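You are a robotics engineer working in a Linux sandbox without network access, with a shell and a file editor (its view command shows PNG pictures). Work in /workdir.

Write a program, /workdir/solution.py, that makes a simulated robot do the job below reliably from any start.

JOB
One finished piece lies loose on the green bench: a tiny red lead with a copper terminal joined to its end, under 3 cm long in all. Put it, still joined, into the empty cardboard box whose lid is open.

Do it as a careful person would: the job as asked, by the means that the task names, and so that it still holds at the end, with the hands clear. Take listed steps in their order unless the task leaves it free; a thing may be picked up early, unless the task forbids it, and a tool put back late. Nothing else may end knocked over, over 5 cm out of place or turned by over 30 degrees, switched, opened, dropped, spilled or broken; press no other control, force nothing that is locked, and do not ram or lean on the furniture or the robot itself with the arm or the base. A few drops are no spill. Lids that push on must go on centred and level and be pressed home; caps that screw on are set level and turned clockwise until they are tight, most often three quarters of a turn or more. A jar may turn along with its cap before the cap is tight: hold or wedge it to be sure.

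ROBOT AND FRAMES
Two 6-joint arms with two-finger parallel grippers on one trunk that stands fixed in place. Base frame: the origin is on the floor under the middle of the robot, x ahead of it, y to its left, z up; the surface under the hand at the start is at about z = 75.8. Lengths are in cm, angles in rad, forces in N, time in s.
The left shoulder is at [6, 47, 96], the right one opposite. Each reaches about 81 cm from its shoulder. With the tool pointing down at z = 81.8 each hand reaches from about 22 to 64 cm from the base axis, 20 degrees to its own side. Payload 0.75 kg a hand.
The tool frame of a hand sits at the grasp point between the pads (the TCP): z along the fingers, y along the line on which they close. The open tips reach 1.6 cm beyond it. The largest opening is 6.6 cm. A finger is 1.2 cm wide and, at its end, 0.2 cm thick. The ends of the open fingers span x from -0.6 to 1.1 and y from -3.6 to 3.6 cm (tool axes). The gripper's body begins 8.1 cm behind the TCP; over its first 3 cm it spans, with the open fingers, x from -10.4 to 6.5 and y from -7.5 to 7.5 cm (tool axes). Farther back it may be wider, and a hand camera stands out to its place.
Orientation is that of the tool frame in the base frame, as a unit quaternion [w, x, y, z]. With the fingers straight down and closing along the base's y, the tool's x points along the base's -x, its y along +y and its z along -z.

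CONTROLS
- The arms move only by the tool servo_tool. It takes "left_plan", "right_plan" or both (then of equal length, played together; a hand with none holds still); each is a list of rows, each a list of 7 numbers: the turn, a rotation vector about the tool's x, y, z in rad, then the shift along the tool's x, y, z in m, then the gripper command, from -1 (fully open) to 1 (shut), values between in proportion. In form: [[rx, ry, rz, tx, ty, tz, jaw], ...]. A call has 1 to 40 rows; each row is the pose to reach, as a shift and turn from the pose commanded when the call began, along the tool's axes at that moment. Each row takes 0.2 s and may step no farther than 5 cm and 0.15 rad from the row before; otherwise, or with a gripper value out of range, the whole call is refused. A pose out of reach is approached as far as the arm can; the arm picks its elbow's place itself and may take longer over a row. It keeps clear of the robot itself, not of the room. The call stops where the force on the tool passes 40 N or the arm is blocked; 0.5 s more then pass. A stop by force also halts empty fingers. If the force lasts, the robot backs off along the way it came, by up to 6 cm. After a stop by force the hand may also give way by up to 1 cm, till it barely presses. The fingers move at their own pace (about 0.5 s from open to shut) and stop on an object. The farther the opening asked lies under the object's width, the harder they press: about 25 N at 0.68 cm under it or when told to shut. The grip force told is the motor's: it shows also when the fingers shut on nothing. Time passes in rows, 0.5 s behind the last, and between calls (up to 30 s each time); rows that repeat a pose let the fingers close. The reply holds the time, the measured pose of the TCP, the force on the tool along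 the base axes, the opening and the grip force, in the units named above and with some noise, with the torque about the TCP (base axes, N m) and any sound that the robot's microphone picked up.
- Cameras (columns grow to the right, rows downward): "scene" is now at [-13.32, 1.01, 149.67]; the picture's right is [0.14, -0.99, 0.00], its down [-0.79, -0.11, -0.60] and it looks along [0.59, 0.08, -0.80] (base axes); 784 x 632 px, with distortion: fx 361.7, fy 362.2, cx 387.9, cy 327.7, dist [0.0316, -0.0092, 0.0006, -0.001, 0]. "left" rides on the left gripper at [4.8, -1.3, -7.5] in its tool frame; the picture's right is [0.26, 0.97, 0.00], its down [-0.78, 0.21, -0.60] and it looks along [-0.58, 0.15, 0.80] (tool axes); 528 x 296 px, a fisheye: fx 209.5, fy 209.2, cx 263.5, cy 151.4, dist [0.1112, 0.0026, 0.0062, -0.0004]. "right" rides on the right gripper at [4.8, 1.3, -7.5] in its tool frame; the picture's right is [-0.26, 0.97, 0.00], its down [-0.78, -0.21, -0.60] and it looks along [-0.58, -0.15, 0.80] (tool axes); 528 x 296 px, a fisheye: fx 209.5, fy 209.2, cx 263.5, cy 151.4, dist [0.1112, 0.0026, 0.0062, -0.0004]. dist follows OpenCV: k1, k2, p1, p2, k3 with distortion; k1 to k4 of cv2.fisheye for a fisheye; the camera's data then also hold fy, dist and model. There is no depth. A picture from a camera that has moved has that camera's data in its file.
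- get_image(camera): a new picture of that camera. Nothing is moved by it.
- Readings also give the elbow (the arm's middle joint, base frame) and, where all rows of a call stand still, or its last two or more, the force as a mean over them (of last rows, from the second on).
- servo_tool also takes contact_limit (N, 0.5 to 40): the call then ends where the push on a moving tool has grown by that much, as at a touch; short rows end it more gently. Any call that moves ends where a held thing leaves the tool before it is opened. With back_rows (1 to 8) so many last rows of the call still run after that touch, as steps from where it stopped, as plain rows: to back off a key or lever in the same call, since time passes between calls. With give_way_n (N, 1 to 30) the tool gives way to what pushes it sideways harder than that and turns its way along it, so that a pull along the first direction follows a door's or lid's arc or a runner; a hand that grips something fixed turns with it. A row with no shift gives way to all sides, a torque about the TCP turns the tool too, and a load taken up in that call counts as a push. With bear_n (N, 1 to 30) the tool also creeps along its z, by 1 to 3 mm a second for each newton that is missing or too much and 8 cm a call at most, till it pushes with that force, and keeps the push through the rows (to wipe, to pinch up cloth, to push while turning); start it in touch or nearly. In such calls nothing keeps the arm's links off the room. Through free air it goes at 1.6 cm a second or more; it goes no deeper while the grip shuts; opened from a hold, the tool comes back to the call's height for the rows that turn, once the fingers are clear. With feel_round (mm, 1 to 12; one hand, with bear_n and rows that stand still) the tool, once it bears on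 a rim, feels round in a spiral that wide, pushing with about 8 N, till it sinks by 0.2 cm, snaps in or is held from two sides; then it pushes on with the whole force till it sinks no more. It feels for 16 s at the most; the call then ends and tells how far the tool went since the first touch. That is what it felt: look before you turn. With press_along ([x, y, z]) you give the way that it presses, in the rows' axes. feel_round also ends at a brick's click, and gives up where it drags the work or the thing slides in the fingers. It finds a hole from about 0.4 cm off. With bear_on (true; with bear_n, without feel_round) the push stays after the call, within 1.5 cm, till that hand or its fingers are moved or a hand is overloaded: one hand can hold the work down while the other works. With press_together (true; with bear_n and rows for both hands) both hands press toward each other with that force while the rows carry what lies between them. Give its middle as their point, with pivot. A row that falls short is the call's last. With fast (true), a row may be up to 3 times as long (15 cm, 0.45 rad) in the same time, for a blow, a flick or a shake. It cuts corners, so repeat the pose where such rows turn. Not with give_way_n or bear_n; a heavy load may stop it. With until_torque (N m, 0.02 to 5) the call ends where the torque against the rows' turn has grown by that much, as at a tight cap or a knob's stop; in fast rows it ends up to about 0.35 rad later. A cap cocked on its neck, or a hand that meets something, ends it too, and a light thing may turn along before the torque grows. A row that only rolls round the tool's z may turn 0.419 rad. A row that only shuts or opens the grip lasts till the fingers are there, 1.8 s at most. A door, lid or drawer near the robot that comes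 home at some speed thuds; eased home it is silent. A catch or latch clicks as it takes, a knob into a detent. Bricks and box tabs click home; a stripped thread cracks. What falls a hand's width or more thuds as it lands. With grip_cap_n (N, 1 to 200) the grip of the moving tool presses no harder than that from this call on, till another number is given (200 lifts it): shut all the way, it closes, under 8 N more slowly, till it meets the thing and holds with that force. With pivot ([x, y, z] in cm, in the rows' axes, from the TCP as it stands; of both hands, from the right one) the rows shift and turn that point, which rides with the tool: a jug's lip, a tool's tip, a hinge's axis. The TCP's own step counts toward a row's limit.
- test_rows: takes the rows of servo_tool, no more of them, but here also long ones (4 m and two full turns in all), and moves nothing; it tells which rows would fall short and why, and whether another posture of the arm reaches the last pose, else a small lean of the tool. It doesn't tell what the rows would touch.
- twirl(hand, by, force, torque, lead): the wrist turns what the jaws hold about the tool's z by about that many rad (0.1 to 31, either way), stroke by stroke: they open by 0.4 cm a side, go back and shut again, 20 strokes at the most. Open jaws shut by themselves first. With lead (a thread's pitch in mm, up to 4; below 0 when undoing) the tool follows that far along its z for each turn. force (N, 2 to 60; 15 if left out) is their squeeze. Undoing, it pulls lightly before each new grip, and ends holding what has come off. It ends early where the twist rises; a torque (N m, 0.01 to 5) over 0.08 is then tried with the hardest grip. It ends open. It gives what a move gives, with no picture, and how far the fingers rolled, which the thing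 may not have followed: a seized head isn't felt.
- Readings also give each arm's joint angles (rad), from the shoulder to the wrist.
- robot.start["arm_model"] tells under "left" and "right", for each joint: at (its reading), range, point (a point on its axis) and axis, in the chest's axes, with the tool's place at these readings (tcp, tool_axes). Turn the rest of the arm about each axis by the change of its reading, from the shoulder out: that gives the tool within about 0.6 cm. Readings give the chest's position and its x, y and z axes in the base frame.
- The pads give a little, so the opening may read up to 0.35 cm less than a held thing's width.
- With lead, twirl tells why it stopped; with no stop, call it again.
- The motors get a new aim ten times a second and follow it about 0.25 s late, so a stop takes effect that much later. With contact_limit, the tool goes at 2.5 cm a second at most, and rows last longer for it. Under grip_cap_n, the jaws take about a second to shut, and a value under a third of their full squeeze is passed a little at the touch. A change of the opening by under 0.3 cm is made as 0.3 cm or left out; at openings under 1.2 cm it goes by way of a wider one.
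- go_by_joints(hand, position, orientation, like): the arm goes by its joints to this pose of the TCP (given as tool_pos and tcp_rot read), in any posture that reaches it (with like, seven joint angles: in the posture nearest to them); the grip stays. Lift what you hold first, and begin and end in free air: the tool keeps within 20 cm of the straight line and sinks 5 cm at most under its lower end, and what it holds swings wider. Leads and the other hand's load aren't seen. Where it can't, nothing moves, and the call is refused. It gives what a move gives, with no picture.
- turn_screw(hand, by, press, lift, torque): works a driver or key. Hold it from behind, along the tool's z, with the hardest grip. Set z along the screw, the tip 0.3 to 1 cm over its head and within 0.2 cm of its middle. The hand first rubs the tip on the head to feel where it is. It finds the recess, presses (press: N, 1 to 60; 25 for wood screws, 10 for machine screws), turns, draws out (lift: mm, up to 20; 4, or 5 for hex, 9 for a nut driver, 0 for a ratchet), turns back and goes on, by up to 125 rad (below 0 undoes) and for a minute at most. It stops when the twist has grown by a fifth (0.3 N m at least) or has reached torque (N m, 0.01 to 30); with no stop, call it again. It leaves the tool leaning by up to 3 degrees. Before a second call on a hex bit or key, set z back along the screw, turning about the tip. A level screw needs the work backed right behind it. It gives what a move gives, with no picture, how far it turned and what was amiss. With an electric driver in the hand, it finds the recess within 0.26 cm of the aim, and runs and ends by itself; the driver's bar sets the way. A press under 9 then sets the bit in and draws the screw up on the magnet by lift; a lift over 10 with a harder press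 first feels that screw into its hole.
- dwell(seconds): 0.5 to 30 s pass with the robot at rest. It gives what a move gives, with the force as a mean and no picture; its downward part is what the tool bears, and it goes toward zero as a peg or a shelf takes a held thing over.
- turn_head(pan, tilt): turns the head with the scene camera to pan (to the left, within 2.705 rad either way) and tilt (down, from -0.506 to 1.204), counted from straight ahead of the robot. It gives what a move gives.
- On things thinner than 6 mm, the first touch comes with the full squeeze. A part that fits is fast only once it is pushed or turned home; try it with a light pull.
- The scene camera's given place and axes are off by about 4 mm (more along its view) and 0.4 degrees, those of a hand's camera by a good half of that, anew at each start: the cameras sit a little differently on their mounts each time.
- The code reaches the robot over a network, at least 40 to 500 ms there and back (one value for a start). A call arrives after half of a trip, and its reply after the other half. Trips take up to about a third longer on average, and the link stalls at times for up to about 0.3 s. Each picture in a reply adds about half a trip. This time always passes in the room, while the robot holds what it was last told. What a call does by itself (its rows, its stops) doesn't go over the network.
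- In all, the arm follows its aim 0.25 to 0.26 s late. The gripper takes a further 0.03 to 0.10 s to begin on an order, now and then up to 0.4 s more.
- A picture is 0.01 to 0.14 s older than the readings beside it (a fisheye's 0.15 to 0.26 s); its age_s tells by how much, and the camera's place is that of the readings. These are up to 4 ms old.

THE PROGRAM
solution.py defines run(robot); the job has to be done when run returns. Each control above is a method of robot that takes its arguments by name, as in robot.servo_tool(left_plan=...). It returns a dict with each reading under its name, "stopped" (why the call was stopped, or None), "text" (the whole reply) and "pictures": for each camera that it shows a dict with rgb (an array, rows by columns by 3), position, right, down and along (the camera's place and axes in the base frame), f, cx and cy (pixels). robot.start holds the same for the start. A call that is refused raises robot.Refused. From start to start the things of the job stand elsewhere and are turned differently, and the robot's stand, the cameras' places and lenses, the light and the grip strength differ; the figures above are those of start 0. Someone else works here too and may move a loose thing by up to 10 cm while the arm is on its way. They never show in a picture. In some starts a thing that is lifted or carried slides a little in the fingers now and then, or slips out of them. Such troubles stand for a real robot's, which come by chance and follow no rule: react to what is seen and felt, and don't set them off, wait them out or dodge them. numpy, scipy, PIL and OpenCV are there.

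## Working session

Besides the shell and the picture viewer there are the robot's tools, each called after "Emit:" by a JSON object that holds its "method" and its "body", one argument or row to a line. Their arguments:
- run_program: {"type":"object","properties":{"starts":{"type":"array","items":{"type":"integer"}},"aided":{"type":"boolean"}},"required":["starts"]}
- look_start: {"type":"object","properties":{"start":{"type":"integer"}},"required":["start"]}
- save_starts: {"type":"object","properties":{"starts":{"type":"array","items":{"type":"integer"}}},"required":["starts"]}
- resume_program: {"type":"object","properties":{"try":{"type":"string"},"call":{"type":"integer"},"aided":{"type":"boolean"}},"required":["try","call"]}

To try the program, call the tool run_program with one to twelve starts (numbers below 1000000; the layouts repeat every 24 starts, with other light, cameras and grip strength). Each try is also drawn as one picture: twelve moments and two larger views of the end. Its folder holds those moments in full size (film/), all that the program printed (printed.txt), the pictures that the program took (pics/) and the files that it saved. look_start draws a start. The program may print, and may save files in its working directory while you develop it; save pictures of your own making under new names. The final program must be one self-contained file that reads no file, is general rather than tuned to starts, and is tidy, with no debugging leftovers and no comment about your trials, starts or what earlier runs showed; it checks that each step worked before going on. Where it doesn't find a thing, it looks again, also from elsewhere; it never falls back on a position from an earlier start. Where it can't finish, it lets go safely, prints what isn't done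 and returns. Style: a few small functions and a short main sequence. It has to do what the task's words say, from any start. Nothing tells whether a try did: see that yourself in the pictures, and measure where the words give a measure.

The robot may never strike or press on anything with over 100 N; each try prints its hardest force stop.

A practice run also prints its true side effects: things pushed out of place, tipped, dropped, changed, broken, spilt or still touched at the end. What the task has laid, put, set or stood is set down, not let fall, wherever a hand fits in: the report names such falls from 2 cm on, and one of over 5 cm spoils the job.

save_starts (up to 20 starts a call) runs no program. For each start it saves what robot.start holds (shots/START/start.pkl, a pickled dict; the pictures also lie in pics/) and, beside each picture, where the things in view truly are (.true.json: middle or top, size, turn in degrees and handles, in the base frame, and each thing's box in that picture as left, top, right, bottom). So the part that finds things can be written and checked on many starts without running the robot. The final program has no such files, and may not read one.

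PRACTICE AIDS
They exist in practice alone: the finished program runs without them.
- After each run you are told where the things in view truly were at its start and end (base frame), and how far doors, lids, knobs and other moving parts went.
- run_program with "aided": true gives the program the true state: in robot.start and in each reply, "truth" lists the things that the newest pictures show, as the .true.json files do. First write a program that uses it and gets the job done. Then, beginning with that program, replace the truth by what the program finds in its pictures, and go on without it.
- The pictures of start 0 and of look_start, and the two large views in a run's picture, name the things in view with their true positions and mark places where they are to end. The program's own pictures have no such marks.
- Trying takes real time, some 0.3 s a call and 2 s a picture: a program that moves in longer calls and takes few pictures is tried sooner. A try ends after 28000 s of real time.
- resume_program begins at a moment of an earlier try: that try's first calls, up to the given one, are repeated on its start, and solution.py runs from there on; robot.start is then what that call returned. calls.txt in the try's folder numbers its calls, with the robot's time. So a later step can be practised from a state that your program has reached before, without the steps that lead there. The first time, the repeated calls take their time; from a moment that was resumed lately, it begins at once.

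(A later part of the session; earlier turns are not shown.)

```bash
cd /workdir && wc -l core.py && sed -n 1,420p core.py
```

```text
805 core.py
"""Pick the tiny lead with its terminal off the green bench and set it down in the open box.

Lengths are in cm, angles in rad, and places in the base frame unless stated otherwise.
A hand pose is six numbers: the middle of the fingertips (3), the hand's yaw, and its lean
(a rotation vector about the base's x and y).
"""
from collections import namedtuple
from itertools import product

import cv2
import numpy as np
from scipy.optimize import least_squares
from scipy.spatial.transform import Rotation

BENCH_Z = 76.0
PIECE_Z = BENCH_Z + 0.2
CARRY_Z = BENCH_Z + 17.0
# Along the piece from the middle of its red sleeve: where to grip it, where to push it, and the terminal's end.
GRIP_AT, PUSH_AT, TERMINAL_END = -0.3, 0.25, 1.7
LEAST_RED = 0.045  # how much the sleeve must stand out from the bench
WORK_MIDDLE, WORK_RADIUS = (42.0, 0.0), 40.0
HEAD_POSES = ((0.0, 0.95), (0.3, 0.8), (-0.3, 1.05))

# The box in its own frame: origin under its middle, y towards the hinge of the lid.
HALF_WIDTH, HALF_LENGTH, FLOOR, RIM = 4.5, 7.5, 0.4, 6.5
HINGE = np.array([0.0, HALF_LENGTH, RIM])
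LID_AXES = Rotation.from_euler("x", 30, degrees=True).as_matrix()
LID_LENGTH, FLAP = 15.0, 1.4

SHOULDERS = {"left": np.array([6.0, 47.0, 96.0]), "right": np.array([6.0, -47.0, 96.0])}
TIP = np.array([0.38, 0.0, 1.6])  # middle of the fingertips in the tool frame
TIP_TO_WRIST, EASY_REACH, FULL_REACH = 21.6, 57.0, 59.5
MAX_ROLL, MAX_LEAN, SHOULDER_SLACK = 2.5, 0.8, 0.04
GRASP_GAP, RELEASE_GAP, FULL_GAP = 2.0, 1.3, 6.6
TOUCH_N, GRIP_N = 4.0, 8.0
# The range of dips (see dip) at which the grip spares the joint, and how far the piece is slid to allow one.
LEAST_DIP, MOST_DIP, SLIDE = 0.09, 0.24, 4.5
# Rail, cameras and wrist of the hand: least x, greatest x, half width in y, distance behind the tips.
HAND_BLOCKS = ((-2.6, 2.0, 7.5, 8.6), (0.0, 6.4, 2.2, 8.5), (-11.3, 0.0, 2.6, 9.9), (-3.7, 3.3, 3.5, 9.5))
# How far a hand may truly be turned (3) and shifted (3) from its readings.
HAND_SPREAD = np.array([0.05, 0.05, 0.05, 0.8, 0.8, 0.4])
FULL_DOUBT = np.diag(HAND_SPREAD ** 2)
# Planning costs: of passing the piece to the other arm, and of a pose that is too bad to try.
RELAY_COST, HOPELESS = 4.0, 20.0

Box = namedtuple("Box", "x y yaw")
Piece = namedtuple("Piece", "place yaw")  # the middle of the red lead, and the way from there to the terminal


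# ---------------------------------------------------------------- geometry

def turn(vector):
    return Rotation.from_rotvec(vector).as_matrix()


def yaw_turn(angle):
    return turn([0.0, 0.0, angle])


def length(vectors):
    return np.linalg.norm(vectors, axis=-1)


def unit(vectors):
    return vectors / length(vectors)[..., None]


def bearing(vectors):
    return np.arctan2(vectors[..., 1], vectors[..., 0])


def wrap(angle, period=2 * np.pi):
    return (angle + period / 2) % period - period / 2


def lattice(*values):
    return np.array(list(product(*values)), float)


def grid(xs, ys, z):
    return np.stack(np.broadcast_arrays(xs[:, None], ys, z), -1)


def from_box(box, points):
    return np.asarray(points) @ yaw_turn(box.yaw).T + [box.x, box.y, BENCH_Z]


def to_box(box, points):
    return (np.asarray(points) - [box.x, box.y, BENCH_Z]) @ yaw_turn(box.yaw)


def from_lid(points):
    return points @ LID_AXES.T + HINGE


def hand_axes(poses):
    lean, yaw = poses[..., [4, 5, 5]] * [1, 1, 0], poses[..., [3, 3, 3]] * [0, 0, 1]
    return turn(lean) @ turn(yaw) @ np.diag([-1.0, 1.0, -1.0])


def jaw(gap):
    return 1 - 2 * gap / FULL_GAP


def estimate(misfit, mean, doubt, tolerances=(None,)):
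    """Least squares with a prior: value, covariance, surprise. Ever narrower tolerances shed outliers."""
    weights = np.linalg.cholesky(np.linalg.inv(doubt)).T

    def errors(change, tolerance):
        miss = misfit(mean + change)
        return np.r_[miss if tolerance is None else 0.5 * miss / np.hypot(miss, tolerance), weights @ change]

    change = np.zeros(len(mean))
    for tolerance in tolerances:
        fit = least_squares(errors, change, x_scale=np.sqrt(np.diag(doubt)), args=(tolerance,), max_nfev=25)
        change = fit.x
    return mean + change, np.linalg.inv(fit.jac.T @ fit.jac), 2 * fit.cost


# ---------------------------------------------------------------- cameras

def picture(robot, camera):
    return robot.get_image(camera=camera)["pictures"][camera]


def view_axes(pic):
    return np.array([pic["right"], pic["down"], pic["along"]])


def sight_line(pic, points):
    """Directions to points in the camera's own axes."""
    return unit((points - pic["position"]) @ view_axes(pic).T)


def sample(pic, image, points):
    """Values of an image of this camera at a two-dimensional array of points; zero out of view."""
    x, y, z = np.moveaxis(sight_line(pic, points), -1, 0)
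    k, side = pic["dist"], np.hypot(x, y) + 1e-9
    angle = np.minimum(np.arctan2(side, z), 1.5)
    if pic["model"] == "fisheye":
        radius = angle * np.polyval([*k[3::-1], 1.0], angle ** 2)
    else:
        radius = np.tan(angle) * np.polyval([k[4], k[1], k[0], 1.0], np.tan(angle) ** 2)
    pixels = pic["cx"] + pic["f"] * radius * x / side, pic["cy"] + pic["fy"] * radius * y / side
    return cv2.remap(image, *np.float32(np.where(angle < 1.05, pixels, -1e4)), cv2.INTER_LINEAR)


def rays(pic, pixels):
    lens = np.array([[pic["f"], 0, pic["cx"]], [0, pic["fy"], pic["cy"]], [0, 0, 1]])
    undistort = cv2.fisheye.undistortPoints if pic["model"] == "fisheye" else cv2.undistortPoints
    flat = undistort(np.float64(pixels).reshape(-1, 1, 2), lens, np.float64(pic["dist"])).reshape(-1, 2)
    return unit(np.c_[flat, np.ones(len(flat))] @ view_axes(pic))


def top_view(pic, middle, radius, step):
    """A round part of the picture laid flat on the bench, and the place of each of its pixels."""
    ticks = np.arange(-radius - 1, radius + 1, step)
    places = grid(middle[0] + ticks, middle[1] + ticks, PIECE_Z)
    inside = np.hypot(ticks[:, None], ticks) < radius
    return np.float32(sample(pic, pic["rgb"], places) * inside[..., None]), places


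def hsv(rgb):
    return cv2.split(cv2.cvtColor(np.float32(rgb) / 255, cv2.COLOR_RGB2HSV))


def is_bench(rgb):
    hue, sat, val = hsv(rgb)
    return (hue > 110) & (hue < 180) & (sat > 0.2) & (val > 0.14)


def is_card(rgb):
    hue, sat, val = hsv(rgb)
    return ((hue > 35) & (hue < 85) & (sat > 0.2) & (val > 0.35)) | ((val > 0.9) & (sat <= 0.2))


def square(size):
    return np.ones([int(size / 2) * 2 + 1] * 2, np.uint8)


def blur(image, sigma):
    return cv2.GaussianBlur(image, (0, 0), sigma)


# ---------------------------------------------------------------- seeing the box

def box_guesses(pic):
    """Rough poses that put card over the body and the open lid, and bench around the foot."""
    rgb = blur(pic["rgb"], 0.8)
    card, bench = np.float32(is_card(rgb)), np.float32(is_bench(rgb))
    across, along = np.linspace(-3.9, 3.9, 3), np.linspace(-6.9, 6.9, 5)
    tests = ((0.5, card - bench, lattice(across, along, [0.5, RIM])),
             (0.4, card - bench, from_lid(lattice(across, np.linspace(2, LID_LENGTH - 0.6, 5), [0]))),
             (0.3, bench, np.r_[lattice([-6.5, 6.5], along, [0]), lattice(across, [-9.5], [0])]))
    ticks = np.arange(-WORK_RADIUS, WORK_RADIUS)
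    middles = lattice(WORK_MIDDLE[0] + ticks, WORK_MIDDLE[1] + ticks, [BENCH_Z])
    middles = middles[sample(pic, card, middles[:, None] + [0, 0, RIM])[:, 0] > 0.5]
    guesses = []
    for yaw in np.radians(np.arange(0, 360, 7.5)) if len(middles) else []:
        scores = sum(weight * sample(pic, image, middles[:, None] + points @ yaw_turn(yaw).T).mean(1)
                     for weight, image, points in tests)
        guesses.append((scores.max(), Box(*middles[scores.argmax(), :2], yaw)))
    return [box for score, box in sorted(guesses, reverse=True)[:8] if score > 0.65]


def card_border(pic):
    """Rays through the pixels that are halfway up a step from bench to card."""
    rgb = blur(pic["rgb"], 0.8)
    red = np.float32(rgb[..., 0])
    level = red - (cv2.dilate(red, square(7)) + cv2.erode(red, square(7))) / 2
    near_both = np.all([cv2.dilate(cv2.erode(np.uint8(mask), square(3)), square(9))
                        for mask in (is_card(rgb), is_bench(rgb))], 0)
    pixels = []
    for right, down in ((1, 0), (0, 1)):
        beside = np.roll(level, (-down, -right), (0, 1))
        rows, cols = np.nonzero((near_both & (level * beside < 0))[:-1, :-1])
        share = level[rows, cols] / (level - beside)[rows, cols]
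        pixels.extend(np.c_[cols + right * share, rows + down * share])
    return rays(pic, pixels[::2]) if pixels else np.zeros((0, 3))


def outline_misses(box, eye, directions):
    """The angle by which each ray from the eye passes outside the box and its lid (inside: below zero)."""
    sides = [-HALF_WIDTH, HALF_WIDTH]
    misses = []
    for part in (lattice(sides, [-HALF_LENGTH, HALF_LENGTH], [0, RIM]),
                 from_lid(lattice(sides, [0, LID_LENGTH], [0])),
                 from_lid(lattice(sides, [LID_LENGTH], [0, FLAP]))):
        corners = unit(from_box(box, part) - eye)
        normals = unit(np.cross(corners[:, None], corners)[~np.eye(len(corners), dtype=bool)])
        outline = normals[(normals @ corners.T).max(1) < 1e-9]
        misses.append((directions @ outline.T).max(1))
    return np.min(misses, 0)


def find_box(pic, last=None):
    """The open box in a picture, or None. The pose in which it was last seen is one more guess."""
    border, pixel = card_border(pic), 1 / pic["f"]

    def misses(values):
        return outline_misses(Box(*values[:3]), pic["position"] + [0, 0, values[3]], border)

    best, best_match = None, 40
    for guess in ([last] if last else []) + box_guesses(pic):
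        values, _, _ = estimate(misses, np.r_[guess, 0], np.diag([2, 2, 0.1, 0.4]) ** 2, (4 * pixel, 1.5 * pixel))
        match = np.sum(np.abs(misses(values)) < 1.5 * pixel)
        if match > best_match:
            best, best_match = Box(*values[:3]), match
    return best


# ---------------------------------------------------------------- seeing the piece

def stand_out(top, bench, step):
    """How much warmer and how much redder than the bench around it each pixel of a top view is."""
    share = blur(np.float32(bench), 0.8 / step)
    ground = blur(top * bench[..., None], 0.8 / step) / (share[..., None] + 1e-3)
    excess = blur(top - ground, 0.08 / step) / (ground[..., 1:2] + 20)
    # Red is measured off the plane of the bench's colour and the greys, so shade and glints don't count.
    return excess[..., 0] * (share > 0.3), np.sum(excess * unit(np.cross(ground + [0, 1, 0], [1, 1, 1])), -1)


def sliver(points):
    """Width, length and direction (either way round) of a patch of points."""
    spreads, axes = np.linalg.eigh(np.cov(points[:, :2].T))
    return *np.sqrt(12 * np.abs(spreads)), axes[:, 1]


def find_piece(pic, middle=WORK_MIDDLE, radius=WORK_RADIUS, step=0.1):
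    """The likeliest sliver with a red part that lies alone on the bench near middle, or None."""
    top, places = top_view(pic, middle, radius, step)
    bench = is_bench(top)
    warm, red = stand_out(top, bench, step)
    bulky = cv2.dilate(cv2.erode(np.uint8(~bench), square(1.5 / step)), square(2.0 / step))
    warm[bulky > 0] = 0
    blobs = np.uint8(warm > np.maximum(0.12, 0.3 * cv2.dilate(warm, square(0.8 / step))))
    blobs = cv2.morphologyEx(blobs, cv2.MORPH_CLOSE, square(0.3 / step))
    _, labels, stats, _ = cv2.connectedComponentsWithStats(blobs)
    best, best_score = None, LEAST_RED
    for label in np.nonzero(np.abs(stats[:, cv2.CC_STAT_AREA] * step ** 2 - 1.5) < 1.2)[0]:
        blob = labels == label
        points, redness = places[blob], red[blob]
        width, size, axis = sliver(points)
        distance = cv2.distanceTransform(np.uint8(~blob), cv2.DIST_L2, 3) * step
        score = redness.max() * bench[(distance > 0.4) & (distance < 0.9)].mean() ** 4
        if 1.4 < size < 3.3 and width < 1.1 and score > best_score:
            lead = points[redness > 0.5 * redness.max()].mean(0)
            ends = [warm[length(places[..., :2] - lead[:2] - 1.4 * way) < 0.4].clip(0).sum() for way in (axis, -axis)]
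            best, best_score = Piece(lead, bearing(axis if ends[0] > ends[1] else -axis)), score
    return best


def follow_piece(pic, piece, step=0.04):
    """The piece by its red sleeve alone, for views in which the fingers crowd it. None if it has gone."""
    top, places = top_view(pic, piece.place, 2.5, step)
    _, red = stand_out(top, is_bench(top), step)
    peak = np.argmax(red / (1 + (length(places - piece.place) / 1.5) ** 4))
    _, labels = cv2.connectedComponents(np.uint8(red > 0.6 * red.flat[peak]))
    sleeve = places[labels == labels.flat[peak]]
    if red.flat[peak] < LEAST_RED or not 0.1 < len(sleeve) * step ** 2 < 1.0:
        return None
    return Piece(sleeve.mean(0), piece.yaw + wrap(bearing(sliver(sleeve)[2]) - piece.yaw, np.pi))


def shows_piece_inside(pic, box):
    """Whether a red spot lies on the part of the box's floor that the picture shows."""
    floor = grid(np.arange(-HALF_WIDTH, HALF_WIDTH, 0.1), np.arange(-HALF_LENGTH, HALF_LENGTH, 0.1), FLOOR)
    eye = to_box(box, pic["position"])
    at_rim = floor + (eye - floor) * (RIM - FLOOR) / (eye[2] - FLOOR)
    in_view = np.all(np.abs(at_rim[..., :2]) < [HALF_WIDTH - 0.8, HALF_LENGTH - 0.8], -1)
    top = blur(sample(pic, pic["rgb"], from_box(box, floor)), 0.8)
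    (hue, sat, _), (card_hue, card_sat, card_val) = hsv(top), hsv(cv2.medianBlur(top, 13))
    card = cv2.erode(np.uint8((card_hue > 20) & (card_hue < 85) & (card_sat > 0.3) & (card_val > 0.2)), square(7))
    return np.sum(in_view & (card > 0) & (sat > 0.3) & (wrap(card_hue - hue, 360) > 6)) >= 8


def fingertip_shift(pic, tip, axes, gap):
    """How far (tool frame) the dark fingertips show from their due place in the picture of their own camera."""
    corner, runs = np.array([0.5, gap / 2, 0.0]), np.linspace(0.2, 0.8, 5)[:, None]
    outline = np.r_[corner + runs * [-1, 0, 0], corner + runs * [-0.4, 1, 0]]
    outward = np.repeat([[0, -0.08, 0], [0.08, 0, 0]], len(runs), 0)
    ticks = np.arange(-0.8, 0.8, 0.025)
    shifts, light = lattice(ticks, ticks, [0]), np.log(np.float32(pic["rgb"][..., 1]) + 10)
    beside, within = (sample(pic, light, tip + (shifts[:, None] + np.r_[points, points * [1, -1, 1]]) @ axes.T)
                      for points in (outline + outward, outline - outward))
    contrast = np.tanh((beside - within) / 0.4).mean(1)
    return shifts[contrast.argmax()] * (contrast.max() > 0.2)


# ---------------------------------------------------------------- one arm

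class Arm:
    """An arm, with a running estimate of how far its hand truly is from where it is read."""

    def __init__(self, robot, side):
        self.robot, self.side = robot, side
        self.readings, self.sounds = robot.start, []
        self.error, self.doubt = np.zeros(6), FULL_DOUBT
        self.camera_shift = np.zeros(3)  # of the hand's camera on its mount, in the tool frame
        self.gap = FULL_GAP
        self.overhang = np.zeros(3)  # from the fingertips to the held terminal's end, in the tool frame

    def reading(self, name):
        return self.readings[f"{self.side}_{name}"]

    def read_hand(self):
        """The fingertips' middle and the tool's axes, as the motors tell them."""
        axes = Rotation.from_quat(np.roll(self.reading("tcp_rot"), -1)).as_matrix()
        return self.reading("tool_pos") + axes @ TIP, axes

    def wrist(self, poses):
        """From the shoulder to the wrist, with the hand truly at these poses."""
        fingers = hand_axes(poses)[..., 2] @ turn(self.error[:3])
        return poses[..., :3] - self.error[3:] - TIP_TO_WRIST * fingers - SHOULDERS[self.side]

    def pose(self):
        tip, axes = self.read_hand()
        axes = turn(self.error[:3]) @ axes
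        lean = Rotation.align_vectors([axes[:, 2]], [[0, 0, -1]])[0].as_rotvec()
        pose = np.r_[tip + self.error[3:], bearing(-turn(-lean) @ axes[:, 0]), lean[:2]]
        ahead = bearing(self.wrist(pose))
        pose[3] = ahead + wrap(pose[3] - ahead)
        return pose

    def at_height(self, pose, z, reach=None):
        """The pose slid along its fingers to height z, leaning more where the reach demands it."""
        reach = reach or np.clip(length(self.wrist(pose)), EASY_REACH, FULL_REACH)
        fingers = hand_axes(pose)[:, 2]
        pose = np.r_[pose[:3] + fingers * (z - pose[2]) / fingers[2], pose[3:]]
        for _ in range(80):
            wrist = self.wrist(pose)
            if length(wrist) > reach + 0.2:
                pose[4:] += 0.01 * unit(np.cross(wrist, [0, 0, 1]))[:2]
        return pose

    def servo(self, rows, **options):
        """Play rows and listen. False if they were stopped or refused."""
        try:
            self.readings = self.robot.servo_tool(**{f"{self.side}_plan": rows}, **options)
        except self.robot.Refused:
            return False
        self.sounds += [sound for sound in self.readings.get("heard", "").split(", ") if sound in ("pop", "snap")]
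        return not self.readings["stopped"]

    def move(self, goal, step=3.0, rest=1, **options):
        """Go straight to a pose and rest there for some rows. False if that didn't run to its end."""
        start = self.pose()
        travel = max(length(goal[:3] - start[:3]), 32 * length(goal[3:] - start[3:]))
        count = int(travel / step) + 1
        if count > 24:
            return all(self.move(pose, step, rest) for pose in ((start + goal) / 2, goal))
        path = np.r_[np.linspace(start, goal, count + 1)[1:], np.tile(goal, (rest, 1))]
        tip, axes = self.read_hand()
        turns = axes.T @ turn(-self.error[:3]) @ hand_axes(path)
        shifts = (path[:, :3] - self.error[3:] - tip) @ axes + TIP - turns @ TIP
        self.doubt = self.doubt + (1 - np.exp(-travel / 80)) * (FULL_DOUBT - self.doubt)
        rows = np.c_[Rotation.from_matrix(turns).as_rotvec(), shifts / 100, np.full(len(path), jaw(self.gap))]
        return self.servo(rows.tolist(), **options)

    def set_fingers(self, gap):
        """Take the fingers gently to this opening, with the hand at rest."""
        self.gap = gap
        self.servo([[0.0] * 6 + [jaw(gap)]] * 2, grip_cap_n=GRIP_N)

    def settle(self, pose, height, within):
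        """Go to this height over a pose, and correct what the soft joints leave. False if it stays far off."""
        goal = self.at_height(pose, BENCH_Z + height)
        for _ in range(4):
            if not self.move(goal):
                return False
            off = length((self.pose() - goal) * [1, 1, 0.5, 5, 8, 8])
            if off < within:
                break
        return off < within + 0.6

    def unload(self):
        """Swing up about the shoulder by its slack. Drawn back without that, the hand first dips."""
        pose, shoulder = self.pose(), SHOULDERS[self.side]
        swing = SHOULDER_SLACK * unit(np.cross(self.wrist(pose), [0, 0, 1]))
        return self.move(np.r_[shoulder + turn(swing) @ (pose[:3] - shoulder), pose[3], pose[4:] + swing[:2]], rest=0)
```

```bash
cd /workdir && sed -n 420,900p core.py
```

```text
        return self.move(np.r_[shoulder + turn(swing) @ (pose[:3] - shoulder), pose[3], pose[4:] + swing[:2]], rest=0)

    def holds(self):
        return self.gap == 0 and 0.08 < self.reading("finger_gap") < 0.6

    def corrected(self, pic, error):
        """The picture of this hand's camera, placed as it is if the hand is off by error."""
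        (tip, axes), spin = self.read_hand(), turn(error[:3])
        position = tip + error[3:] + spin @ (pic["position"] + axes @ self.camera_shift - tip)
        return {**pic, "position": position, **{name: spin @ pic[name] for name in ("right", "down", "along")}}

    def look(self):
        return self.corrected(picture(self.robot, self.side), self.error)

    def learn(self, misfit):
        """Take in a measurement of the hand's error, unless it is too surprising to be true."""
        error, doubt, surprise = estimate(misfit, self.error, self.doubt)
        if surprise < 16:
            self.error, self.doubt = error, doubt
        return surprise < 16

    def align_to_fingers(self):
        """Correct the camera's place on the hand by the sight of the open fingertips."""
        pic = picture(self.robot, self.side)
        self.camera_shift = -fingertip_shift(pic, *self.read_hand(), self.reading("finger_gap"))

    def align_to_piece(self, piece):
        """Correct the hand's pose by the sight of the piece. The piece as seen, or None if it isn't there."""
        raw = picture(self.robot, self.side)
        pic = self.corrected(raw, self.error)
        seen = follow_piece(pic, piece) if self.pose()[2] < BENCH_Z + 5 else find_piece(pic, piece.place, 7, 0.04)
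        if not seen or abs(wrap(seen.yaw - piece.yaw, np.pi)) > 0.35:
            return None
        sight = sight_line(pic, seen.place)
        for _ in range(2):
            if self.learn(lambda error: (sight_line(self.corrected(raw, error), piece.place) - sight) / 0.008):
                return Piece(piece.place, seen.yaw)
            self.doubt = FULL_DOUBT
        return None

    def align_to_box(self, box):
        """Correct the hand's pose by the outline of the box. False if it isn't where it should be."""
        raw = picture(self.robot, self.side)
        border, pixel = card_border(raw), 1 / raw["f"]

        def misses(error):
            return outline_misses(box, self.corrected(raw, error)["position"], border @ turn(error[:3]).T)

        border = border[np.abs(misses(self.error)) < 0.2]
        error, doubt, _ = estimate(misses, self.error, self.doubt, np.array([16, 8, 4, 2]) * pixel)
        matched = np.abs(misses(error)) < 2.5 * pixel
        if matched.sum() < max(50, 0.5 * len(border)) or np.any(np.abs(error) > 4 * HAND_SPREAD):
            return False
        self.error, self.doubt = error, doubt
        return True


# ---------------------------------------------------------------- planning

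def box_shell(box):
    """Points on the walls and the lid of the box."""
    across, along = np.linspace(-HALF_WIDTH, HALF_WIDTH, 10), np.linspace(-HALF_LENGTH, HALF_LENGTH, 16)
    heights, up_lid = [2.5, 4.5, RIM], np.linspace(1, LID_LENGTH, 15)
    walls = np.r_[lattice(across[[0, -1]], along, heights), lattice(across, along[[0, -1]], heights)]
    lid = np.r_[lattice(across[::3], up_lid, [0]), lattice(across, [LID_LENGTH], [0, FLAP])]
    return from_box(box, np.r_[walls, from_lid(lid)])


def clearance(poses, gap, points, overhang=(0.0, 0.0, 0.0)):
    """Room between the points and the hand, with what it holds, as it comes in along its fingers to each pose."""
    x, y, z = np.moveaxis(np.float32((points - poses[:, None, :3]) @ hand_axes(poses)), -1, 0)
    y, taper = np.abs(y), 0.4 * np.clip(-z, 0, 6.2)
    parts = [(np.abs(x) - 0.6 - taper, y - gap / 2 - 0.25 - taper, z),
             (np.abs(x - overhang[0] / 2) - abs(overhang[0]) / 2, y - 0.4, z - max(overhang[2], 0))]
    parts += [(np.maximum(low - x, x - high), y - half, 1.3 * (z + behind)) for low, high, half, behind in HAND_BLOCKS]
    room = [np.linalg.norm(np.maximum(part, 0), axis=0) + np.minimum(np.max(part, 0), 0) for part in parts]
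    return np.min(room, axis=(0, 2))


def crowding(room, wanted):
    return 1.5 * np.maximum(wanted - room, 0) ** 2 / wanted + 4 * np.maximum(0.7 - room, 0) + 6 * np.maximum(-room, 0)


def strain(arm, poses):
    """The cost of stretching, rolling and leaning the arm to each pose."""
    wrist = arm.wrist(poses)
    excess = (length(wrist) - FULL_REACH, 10 * (np.abs(poses[:, 3] - bearing(wrist)) - MAX_ROLL),
              20 * (length(poses[:, 4:]) - MAX_LEAN))
    return 8 * np.maximum(excess, 0).sum(0) + 0.2 * np.maximum(length(wrist) - EASY_REACH, 0) ** 2


def best_pose(arm, low, high, cost):
    """The cheapest pose between two places that the arm can take, and its cost, by a narrowing search."""
    yaw_now, ahead, groups = arm.pose()[3], bearing(low - SHOULDERS[arm.side]), np.arange(10)
    low, high = np.r_[low, ahead - MAX_ROLL, -MAX_LEAN, -MAX_LEAN], np.r_[high, ahead + MAX_ROLL, MAX_LEAN, MAX_LEAN]
    random = np.random.default_rng(0)
    poses = random.uniform(low, high, (len(groups), 150, 6))
    poses[..., 3] = np.linspace(low[3], high[3], len(groups))[:, None]
    for scatter in np.geomspace(0.12, 0.003, 30):
        flat = poses.reshape(-1, 6)
        costs = (cost(flat) + strain(arm, flat) + 0.12 * np.abs(flat[:, 3] - yaw_now)).reshape(len(groups), -1)
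        best = poses[groups, costs.argmin(1)]
        poses = np.clip(best[:, None] + scatter * (high - low) * random.normal(size=(len(groups), 40, 6)), low, high)
        poses[:, 0] = best
    return best[costs.min(1).argmin()], costs.min()


def along_piece(piece, distance):
    return np.r_[piece.place[:2], BENCH_Z] + distance * yaw_turn(piece.yaw)[:, 0]


def dip(poses, piece):
    """How far the hand leans along the piece, towards its terminal."""
    return -hand_axes(poses)[..., 2] @ yaw_turn(piece.yaw)[:, 0]


def plan_grasp(arm, piece, box):
    """Pose and cost for taking the piece by the free half of its sleeve, which puts no load on the joint."""
    shell, spot = box_shell(box), along_piece(piece, GRIP_AT)

    def cost(poses):
        askew, lean, dips = wrap(poses[:, 3] - piece.yaw, np.pi), length(poses[:, 4:]), dip(poses, piece)
        # The corners of the tips that lie over the sleeve have to be the lowest, or they ride over it.
        raised, steep = np.maximum(LEAST_DIP - dips, 0), np.clip(dips - 0.6 * MOST_DIP, 0, 0.4 * MOST_DIP)
        return (crowding(clearance(poses, GRASP_GAP, shell), 3.0) + 10 * askew ** 2 + 2 * lean + 8 * lean ** 2
                + 10 * raised + 40 * raised ** 2 + 5 * steep + 50 * hand_axes(poses)[:, 2, 1] ** 2)

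    return best_pose(arm, spot, spot, cost)


def plan_slide(arm, piece, box):
    """A sideways shift over bare bench after which the piece is easier to grip, or None."""
    pic, axes = arm.look(), yaw_turn(piece.yaw)
    best, least_cost = None, plan_grasp(arm, piece, box)[1] - 0.5
    for way in (SLIDE, -SLIDE):
        lane = piece.place + grid(np.linspace(-1.2, 2.2, 8), way * np.linspace(0.3, 1.3, 12), 0.0) @ axes.T
        cost = plan_grasp(arm, Piece(piece.place + way * axes[:, 1], piece.yaw), box)[1]
        if cost < least_cost and is_bench(sample(pic, pic["rgb"], lane)).mean() > 0.95:
            best, least_cost = way * axes[:, 1], cost
    return best


def plan_release(arm, box):
    """Pose and cost for letting go on the floor of the box, or as low over it as the hand fits."""
    shell, lowest, overhang = box_shell(box), FLOOR + 0.4, arm.overhang * arm.holds()

    def cost(poses):
        tip, end = to_box(box, poses[:, :3]), to_box(box, poses[:, :3] + hand_axes(poses) @ overhang)
        stray = np.maximum(np.abs([tip, end])[..., :2] - [HALF_WIDTH - 2.2, HALF_LENGTH - 2.5], 0).sum((0, 2))
        # The terminal must not be the first to meet the floor: that would bend the joint.
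        droop = np.maximum(lowest + 0.3 - end[:, 2], 0) * arm.holds()
        fall, lean = tip[:, 2] - lowest, length(poses[:, 4:])
        return (crowding(clearance(poses, RELEASE_GAP, shell, overhang), 2.0) + 10 * (stray + droop)
                + 1.5 * fall + 0.2 * fall ** 2 + lean + 2 * lean ** 2 + 0.05 * length((tip + end)[:, :2] / 2))

    middle = from_box(box, [0, 0, lowest])
    return best_pose(arm, middle - [5, 5, 0], middle + [5, 5, 3.5], cost)


def choose_arm(arms, piece, box):
    """The arm that is to pick the piece up, though the other may have to put it in the box; or None."""
    grasps, releases = [plan_grasp(arm, piece, box)[1] for arm in arms], [plan_release(arm, box)[1] for arm in arms]
    costs = np.add.outer(grasps, releases) + RELAY_COST * (1 - np.eye(2))
    picker, packer = np.unravel_index(costs.argmin(), costs.shape)
    return arms[picker] if max(grasps[picker], releases[packer]) < HOPELESS else None


def free_spot(pic, box):
    """A bare place on the bench, away from the box, that both arms reach as easily as may be."""
    top, places = top_view(pic, WORK_MIDDLE, WORK_RADIUS, 1.0)
    bare = cv2.distanceTransform(np.uint8(is_bench(top)), cv2.DIST_L2, 3)
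    off_box = length(places[:, :, None, :2] - box_shell(box)[:, :2]).min(-1)
    stretch = np.max([length(places - shoulder) for shoulder in SHOULDERS.values()], 0)
    cost = stretch - 10 * np.minimum(bare, 4.5) - 2 * np.minimum(off_box, 8)
    return places.reshape(-1, 3)[cost.argmin()]


# ---------------------------------------------------------------- steps

def withdraw(arm, z=CARRY_Z):
    """Draw the hand back along its fingers to about this height. False if it stays lower."""
    pose = arm.pose()
    for _ in range(3):
        if arm.pose()[2] < z - 1.5 and arm.unload():
            arm.move(arm.at_height(pose, z), step=1.3)
    return arm.pose()[2] >= z - 1.5


def park(arm):
    """Take the hand up and to its own side, out of the scene camera's way."""
    home = np.array([23.0, 0.87 * SHOULDERS[arm.side][1], BENCH_Z + 30, 0, 0, 0])
    if not arm.holds():
        arm.gap = GRASP_GAP
    for _ in range(3):
        if length(arm.pose()[:3] - home[:3]) > 6 and withdraw(arm):
            arm.move(home, step=4.0, rest=0)


def survey(robot, box):
    """The box and the piece on the bench as the head sees them; None for what it doesn't."""
    seen = piece = None
    for pan, tilt in HEAD_POSES:
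        robot.turn_head(pan=pan, tilt=tilt)
        pic = picture(robot, "scene")
        seen, piece = find_box(pic, box) or seen, find_piece(pic) or piece
        if seen and piece:
            break
    return seen, piece


def search_by_hand(arms, find):
    """Look down on the bench from many places, till find sees its thing in a picture."""
    for arm in arms:
        arm.gap = FULL_GAP
        for x in (28.0, 40.0, 52.0):
            lookout = np.array([x, 0.3 * SHOULDERS[arm.side][1], BENCH_Z + 24, 0, 0, 0])
            arm.move(arm.at_height(lookout, lookout[2], EASY_REACH))
            found = find(arm.look())
            if found:
                break
        park(arm)
        if found:
            return found
    return None


def still_there(robot, piece, box):
    """False if the head sees the piece or the box in a new place."""
    pic = picture(robot, "scene")
    piece_now, box_now = find_piece(pic, piece.place, 14) or piece, find_box(pic, box) or box
    return length(piece_now.place - piece.place) < 1 and length(box_shell(box_now) - box_shell(box)).max() < 2


def touch_bench(arm, aim):
    """Rest the fingertips lightly on the bench and take the hand's height from that. False if that fails."""
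    if not arm.move(arm.at_height(aim, arm.pose()[2]), rest=10, bear_n=TOUCH_N):
        return False
    slope = np.abs(hand_axes(arm.pose())[2])
    offset = BENCH_Z + 0.5 * slope[0] + arm.gap / 2 * slope[1] - arm.read_hand()[0][2]
    return arm.learn(lambda error: (error[5:] - offset) / 0.1)


def close_in(arm, piece, grasp, at):
    """From above, rest the fingertips on the bench at either side of the piece. The piece as seen, or None."""
    aim = np.r_[along_piece(piece, at), grasp[3:]]
    for attempt in range(8):
        if not (withdraw(arm, BENCH_Z + 3) and arm.settle(aim, 3.0, 0.5)):
            return None
        arm.align_to_fingers()
        seen = (arm.align_to_piece(piece) and arm.settle(aim, 1.0, 0.25) and arm.align_to_piece(piece)
                and touch_bench(arm, aim) and follow_piece(arm.look(), piece))
        if not seen:
            return None
        miss = (along_piece(seen, at) - arm.pose()[:3]) * [1, 1, 0]
        if np.all(np.abs(miss @ yaw_turn(seen.yaw))[:2] < np.array([0.17, 0.35]) + 0.02 * attempt):
            return seen
        aim[:3] += 0.7 * miss
    return None


def grip(arm, piece):
    """Shut the fingers by stages, so that they straighten the piece before they squeeze it."""
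    arm.overhang = (TERMINAL_END - GRIP_AT) * yaw_turn(piece.yaw)[:, 0] @ hand_axes(arm.pose()) * [1, 0, 1]
    for gap in (1.3, 0.88, 0.46, 0, 0):
        arm.set_fingers(gap)
    return arm.holds()


def pick(arm, piece, box, may_slide):
    """Come down on the piece by sight, grip it and lift it. False if that didn't work, or if it lay
    too close to the box and was only slid away from it with the open fingers."""
    arm.gap = GRASP_GAP
    for height in (CARRY_Z - BENCH_Z, 11.0, 7.5):
        grasp, _ = plan_grasp(arm, piece, box)
        piece = arm.settle(grasp, height, 1.0) and still_there(arm.robot, piece, box) and arm.align_to_piece(piece)
        if not piece:
            return False
    slide = plan_slide(arm, piece, box) if may_slide and dip(grasp, piece) > MOST_DIP else None
    if slide is not None:
        if close_in(arm, piece, grasp, PUSH_AT):
            arm.move(arm.pose() + np.r_[slide, 0, 0, 0], step=0.4, bear_n=TOUCH_N)
        return False
    piece = close_in(arm, piece, grasp, GRIP_AT)
    return bool(piece) and grip(arm, piece) and withdraw(arm) and arm.holds()


def let_go(arm, pose):
    """Lower the piece to a pose and open the fingers there. False if it didn't get that low."""
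    if not arm.settle(pose, pose[2] - BENCH_Z + 2, 0.4):
        return False
    for _ in range(3):
        if arm.pose()[2] > pose[2] + 0.3:
            arm.move(arm.at_height(pose, pose[2]), step=0.7)
    if not arm.holds() or arm.pose()[2] > pose[2] + 1.0:
        return False
    arm.set_fingers(RELEASE_GAP)
    return True


def hover_over_box(arm, box):
    """Bring the hand over the box by sight. The pose for letting go, or None if that didn't work."""
    for height, within in ((CARRY_Z - BENCH_Z, 1.5), (RIM + 6, 0.8)):
        release, _ = plan_release(arm, box)
        if not (arm.settle(release, height, within) and arm.align_to_box(box)):
            return None
    return release


def put_in_box(arm, box):
    """Set the held piece down in the box. False if the fingers didn't open there."""
    release = hover_over_box(arm, box)
    return (release is not None and arm.settle(release, RIM + 1.5, 0.4) and arm.align_to_box(box)
            and arm.settle(release, RIM - 1, 0.4) and let_go(arm, release))


def put_on_bench(arm, box):
    """Set the held piece down where either arm can take it up again."""
    park(arm)
    spot = Piece(free_spot(picture(arm.robot, "scene"), box), 0.0)
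    pose, _ = plan_grasp(arm, spot, box)
    for _ in range(2):
        if arm.holds() and arm.settle(pose, CARRY_Z - BENCH_Z, 1.5):
            let_go(arm, pose + [0, 0, 0.6, 0, 0, 0])


def deliver(arm, arms, box):
    """Take the held piece to the box, wherever that stands by now. True if it is then seen inside."""
    for _ in range(3):
        box = find_box(picture(arm.robot, "scene"), box) or box
        costs = {each: plan_release(each, box)[1] for each in arms}
        if not arm.holds() or costs[arm] > min(HOPELESS, min(costs.values()) + RELAY_COST):
            break
        if put_in_box(arm, box):
            return seen_in_box(arm, box, (9.0, 17.0))
        park(arm)
    return False


def seen_in_box(arm, box, heights):
    for height in heights:
        withdraw(arm, BENCH_Z + height)
        if shows_piece_inside(arm.look(), box):
            return True
    return False


def look_into_box(arms, box):
    arm = min(arms, key=lambda arm: plan_release(arm, box)[1])
    seen = hover_over_box(arm, box) is not None and seen_in_box(arm, box, (12.0, 18.0))
    park(arm)
    return seen


def pack_piece(robot, arms):
    """Do the job, starting over after each mishap. What went wrong in the end, or None."""
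    box = None
    for attempt in range(7):
        for arm in arms:
            park(arm)
        box, piece = survey(robot, box)
        box = box or search_by_hand(arms, find_box)
        if not box:
            return "the open box was not found"
        if not piece and look_into_box(arms, box):
            return None
        piece = piece or search_by_hand(arms, find_piece)
        if not piece:
            return "the piece was not found"
        arm = choose_arm(arms, piece, box)
        if not arm:
            return "the piece or the box is out of reach"
        if pick(arm, piece, box, attempt < 3) and deliver(arm, arms, box):
            return None
        if arm.holds():
            put_on_bench(arm, box)
    return "it could not be picked up and carried there"


def run(robot):
    arms = [Arm(robot, side) for side in SHOULDERS]
    problem = pack_piece(robot, arms)
    for arm in arms:
        park(arm)
    if any(arm.sounds[-1:] == ["pop"] for arm in arms):
        problem = "its terminal was heard to come off"
    print(f"Not done: the joined piece is not in the box; {problem}." if problem else "The piece lies in the box.")
```

```bash
cd /workdir && cat exp5_tail.py plan5.py debug_tail.py chk.py; ls runs | tail -5
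```

```text
# ================================================================ easing experiment
import pickle
np.set_printoptions(suppress=True, precision=2, linewidth=200)
class _Proxy:
    def __init__(s, r): s.r = r; s.start = r.start; s.Refused = r.Refused; s.sounds = []; s.truth = {}; s.touches = 0; s.texts = []
    def __getattr__(s, n):
        def call(**k):
            r = getattr(s.r, n)(**k)
            if 'truth' in r: s.truth = {x['name'].split()[-1]: x for x in r['truth'] or []}
            if r.get('heard'): s.sounds.append(r['heard'])
            if r.get('stopped'): s.sounds.append('STOP ' + r['stopped'][30:60])
            s.touches += 'bear_n' in k
            if 'bear_n' in k: s.texts.append(r['text'])
            return r
        return call
    def take(s):
        x, s.sounds = s.sounds, []
        return ','.join(x) or '-'
    def state(s):
        return [(s.truth[n]['tilt'], s.truth[n]['yaw'], s.truth[n]['centre']) if n in s.truth else None for n in ('terminal', 'lead')]

def ease(arm, f):
    pose, shoulder = arm.pose(), SHOULDERS[arm.side]
    swing = f * SHOULDER_SLACK * unit(np.cross(arm.wrist(pose), [0, 0, 1]))
    return arm.move(np.r_[shoulder + turn(swing) @ (pose[:3] - shoulder), pose[3], pose[4:] + swing[:2]], rest=0)

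def run(robot):
    robot = _Proxy(robot)
    arms = [Arm(robot, side) for side in SHOULDERS]
    rng = np.random.default_rng(int(abs(robot.start['left_tool_pos'][0] * 1000 + robot.start['right_tool_pos'][1] * 100)) + SEED)
    log = []; lines = []; k = 0
    try:
      for attempt in range(5):
        for arm in arms: park(arm)
        box, piece = survey(robot, None)
        if not piece: lines.append('lost'); return
        arm = choose_arm(arms, piece, box)
        arm.gap = GRASP_GAP
        for height in (17, 11.0, 7.5):
            grasp, _ = plan_grasp(arm, piece, box)
            piece = arm.settle(grasp, height, 1.0) and arm.align_to_piece(piece)
            if not piece: lines.append('moved'); break
        while piece and k < CYCLES:
            f, closer, skew, dp, side = CHOOSE(rng, k)
            arm.gap = GRASP_GAP
            piece = find_piece(arm.look(), piece.place, 5, 0.04)
            if not piece: lines.append('unseen'); break
            if piece.place[0] < 28: lines.append('near edge'); return
            grasp, _ = plan_grasp(arm, piece, box)
            dirn = yaw_turn(piece.yaw)
            trial = grasp.copy(); trial[3] += skew
            trial[4:] = dp * dirn[:2, 1] + side * dirn[:2, 0]
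            if length(arm.wrist(trial)) < 58 and clearance(trial[None], 2, box_shell(box))[0] > 1.8: grasp = trial
            robot.touches = 0
            arm.settle(grasp, 4.0, 1.0)
            piece = arm.align_to_piece(piece)
            seen = piece and close_in(arm, piece, grasp, GRIP_AT)
            if not seen: lines.append('close_in failed after %d touches' % robot.touches); break
            pose = arm.pose(); ax = hand_axes(pose); A = yaw_turn(seen.yaw); off = (pose[:3] - seen.place) @ A
            s0, st0 = robot.take(), robot.state()
            F0 = arm.reading('force')[2]
            if f: ease(arm, f)
            d1 = (arm.pose() - pose)[:3] @ A; F1 = arm.reading('force')[2]
            fr = []
            for g in closer:
                arm.set_fingers(g); fr.append('%.2f/%.1f' % (arm.reading('finger_gap'), arm.reading('grasp_force')))
            d2 = (arm.pose() - pose)[:3] @ A
            s1 = robot.take()
            withdraw(arm, BENCH_Z + 3)
            p2 = arm.look(); s2, st2 = robot.take(), robot.state()
            for _ in range(2):
                if arm.pose()[2] > BENCH_Z + 0.9: arm.move(arm.at_height(pose, BENCH_Z + 0.6), step=1.0)
            arm.set_fingers(RELEASE_GAP)
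            s3 = robot.take(); arm.gap = GRASP_GAP
            withdraw(arm, BENCH_Z + 5)
            lines.append('%d f%.2f %s n%d at %.2f/%.2f sk %.0f dip %.0f side %.0f F %.0f>%.0f ease %s close %s %s tilt %s>%s bend %s z %s |%s|%s|%s|%s' % (k, f, arm.side[0], robot.touches, off[0], off[1], np.degrees(wrap(pose[3] - piece.yaw, np.pi)), np.degrees(dip(pose, seen)), np.degrees(ax[2, 1]), F0, F1, d1, d2, ' '.join(fr[:-1]), st0[1] and st0[1][0], st2[1] and st2[1][0], (st2[0][0] - st2[1][0], st2[0][1] - st2[1][1]) if all(st2) else None, (st2[0] or st2[1] or [0, 0, [0, 0, 0]])[2][2], s0, s1, s2, s3))
            k += 1; log.append((lines[-1], p2))
            snd = [x for x in ','.join((s0, s1, s2, s3)).replace(' ', '').split(',') if x in ('pop', 'snap')]
            if snd[-1:] == ['pop']: return
        if k == CYCLES: return
    finally:
        pickle.dump(log, open('log.pkl', 'wb')); open('lines.txt', 'w').write('\n'.join(lines) + '\n'); print(k, 'cycles')
        open('texts.txt', 'w').write('\n\n'.join(robot.texts[:2]))
SEED, CYCLES = 1, 9
def CHOOSE(rng, k):
    return (0, 0.3, 0.55)[k % 3], (1.3, 0.88, 0.46, 0, 0), rng.uniform(-0.1, 0.1), rng.uniform(0.07, 0.17), rng.uniform(-0.08, 0.08)


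# ================================================================ debug wrapper
import functools, pickle
np.set_printoptions(suppress=True, precision=2, linewidth=200)
_N = [0]; _LOG = []; _LINES = []
def _p(*a): _LINES.append(' '.join(str(x) for x in a))
def _f(v):
    if isinstance(v, Box): return 'Box(%.2f,%.2f,%.1f)' % (v.x, v.y, np.degrees(v.yaw))
    if isinstance(v, Piece): return 'Piece(%.2f,%.2f,yaw %.0f)' % (*v.place[:2], np.degrees(v.yaw))
    if isinstance(v, Arm): return v.side
    if isinstance(v, np.ndarray) and v.shape == (6,): return str(np.r_[v[:3], np.degrees(v[3:]).round(1)])
    if isinstance(v, (list, tuple)): return '[' + ', '.join(_f(x) for x in v[:5]) + ']'
    if isinstance(v, dict): return 'pic'
    if isinstance(v, float): return '%.2f' % v
    if isinstance(v, _Proxy) or callable(v): return ''
    return str(v)
_LOUD = ('plan_slide', 'pick', 'deliver', 'put_in_box', 'put_on_bench', 'survey', 'look_into_box', 'search_by_hand', 'choose_arm')
_QUIET = ('pick', 'deliver', 'put_in_box', 'choose_arm')
def _trace(f, extra=None):
    @functools.wraps(f)
    def g(*a, **k):
        r = f(*a, **k)
        _p('#%d %s(%s) -> %s %s' % (_N[0], f.__name__ + ''.join('_' + x for x in k if x.endswith('_n')), ', '.join(_f(x) for x in a), _f(r), extra(*a) if extra else ''))
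        if (f.__name__ in _LOUD and not (f.__name__ in _QUIET and r)) or (f.__name__ in ('align_to_piece', 'align_to_box', 'settle', 'still_there', 'touch_bench', 'shows_piece_inside') and not r): print(_LINES[-1][:110])
        if f.__name__ == 'shows_piece_inside': _LOG.append((_N[0], 'inside', a[0], tuple(a[1]), r))
        return r
    return g
class _Proxy:
    def __init__(s, r): s.r = r; s.start = r.start; s.Refused = r.Refused; s.last = None
    def __getattr__(s, n):
        def call(**k):
            try: r = getattr(s.r, n)(**k)
            except s.Refused as e: print('REFUSED', e); raise
            _N[0] += 1
            if r.get('truth'):
                t = [(x['name'].split()[-1], x['centre'], x.get('yaw') if x['name'] == 'packing box' else '') for x in r['truth'] if x['name'] in ('joined copper terminal', 'joined red lead', 'packing box')]
                if t != s.last: _p('      truth', t); s.last = t
            if n == 'get_image': _LOG.append((_N[0], k['camera'], r['pictures'][k['camera']], r.get('truth'), s.__dict__.get('rd')))
            elif 'time' in r: s.rd = {a: b for a, b in r.items() if a not in ('text', 'pictures', 'truth')}
            if r.get('stopped'): _p('      STOP', r['stopped'][:200]); print('#%d' % _N[0], _LINES[-1][:130])
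            snd = [l for l in r['text'].split('\n') if 'sound' in l or 'hear' in l]
            if snd: _p('      SOUND', snd); print(_LINES[-1])
            return r
        return call
_err = lambda a, *_: 'err %s %s sd %s %s' % (np.degrees(a.error[:3]).round(1), a.error[3:], np.degrees(np.sqrt(np.diag(a.doubt))[:3]).round(1), np.sqrt(np.diag(a.doubt))[3:])
Arm.move = _trace(Arm.move, lambda a, g, *_: 'off %s F %s d %.1f gap %s/%s t %s' % (_f(a.pose() - g), a.reading('force'), length(a.wrist(a.pose())), a.reading('finger_gap'), a.reading('grasp_force'), a.readings['time']))
Arm.settle = _trace(Arm.settle)
Arm.set_fingers = _trace(Arm.set_fingers, lambda a, *_: 'at %s gap %s/%s' % (_f(a.pose()), a.reading('finger_gap'), a.reading('grasp_force')))
_grip = grip
def grip(arm, piece):
    pose = arm.pose(); ax = hand_axes(pose); d = yaw_turn(piece.yaw); off = (pose[:3] - piece.place) @ d
    r = _grip(arm, piece)
    print('#%d grip %s at %.2f/%.2f skew %.0f dip %.0f side %.0f gap %.2f F %.0f' % (_N[0], arm.side, off[0], off[1], np.degrees(wrap(pose[3] - piece.yaw)), -np.degrees(ax[:, 2] @ d[:, 0]), np.degrees(ax[2, 1]), arm.reading('finger_gap'), arm.reading('grasp_force')))
    return r
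for _n in ('align_to_piece', 'align_to_box'): setattr(Arm, _n, _trace(getattr(Arm, _n), _err))
for _n in ('find_box', 'find_piece', 'follow_piece', 'plan_grasp', 'plan_release', 'shows_piece_inside', 'free_spot', 'still_there', 'let_go', 'close_in') + _LOUD:
    if _n in globals(): globals()[_n] = _trace(globals()[_n])
touch_bench = _trace(touch_bench, _err)
_run = run
def run(robot):
    try: _run(_Proxy(robot))
    finally:
        pickle.dump(_LOG, open('log.pkl', 'wb'))
        open('trace.txt', 'w').write('\n'.join(_LINES) + '\n')
import sys,glob,re,ast,numpy as np,core
for d in sorted(glob.glob(f'runs/{sys.argv[1]}_*'),key=lambda s:int(s.split('start')[1])):
    L=open(d+'/trace.txt').read().split('\n'); last={}; rel=None; out=[]
    for i,l in enumerate(L):
        if l.strip().startswith('truth'):
            t={x[0]:x for x in ast.literal_eval(l.strip()[6:])}
            last.update({k:(v,i) for k,v in t.items()})
            if 'terminal' in t and 'lead' in t: both=(t,i)
        if 'set_fingers' in l and ', 1.30)' in l: rel=(l,dict(last))
        if 'SOUND' in l or 'STOP' in l: out.append(l.strip()[:90])
    b=last['box'][0]; box=core.Box(b[1][0],b[1][1],np.radians(b[2]))
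    t,i=both
    T,Ld=np.array(t['terminal'][1]),np.array(t['lead'][1])
    m=re.search(r'at \[(.*?)\] gap (\S+)',rel[0]); 
    dips=[l for l in L if 'plan_release' in l][-1].split('->')[1]
    ins=[l.split('->')[1].strip() for l in L if 'shows_piece_inside' in l]
    print(d[5:],'term',core.to_box(box,T).round(1),'dist %.2f'%np.linalg.norm(T-Ld),'(line %d/%d)'%(i,len(L)),'rel z',m.group(1).split()[2],'gap',m.group(2),'touch',sum('touch_bench' in l for l in L),'cost',dips.split(',')[-1],ins,out)
030_start14
030_start17
030_start24
030_start30
030_start35
```

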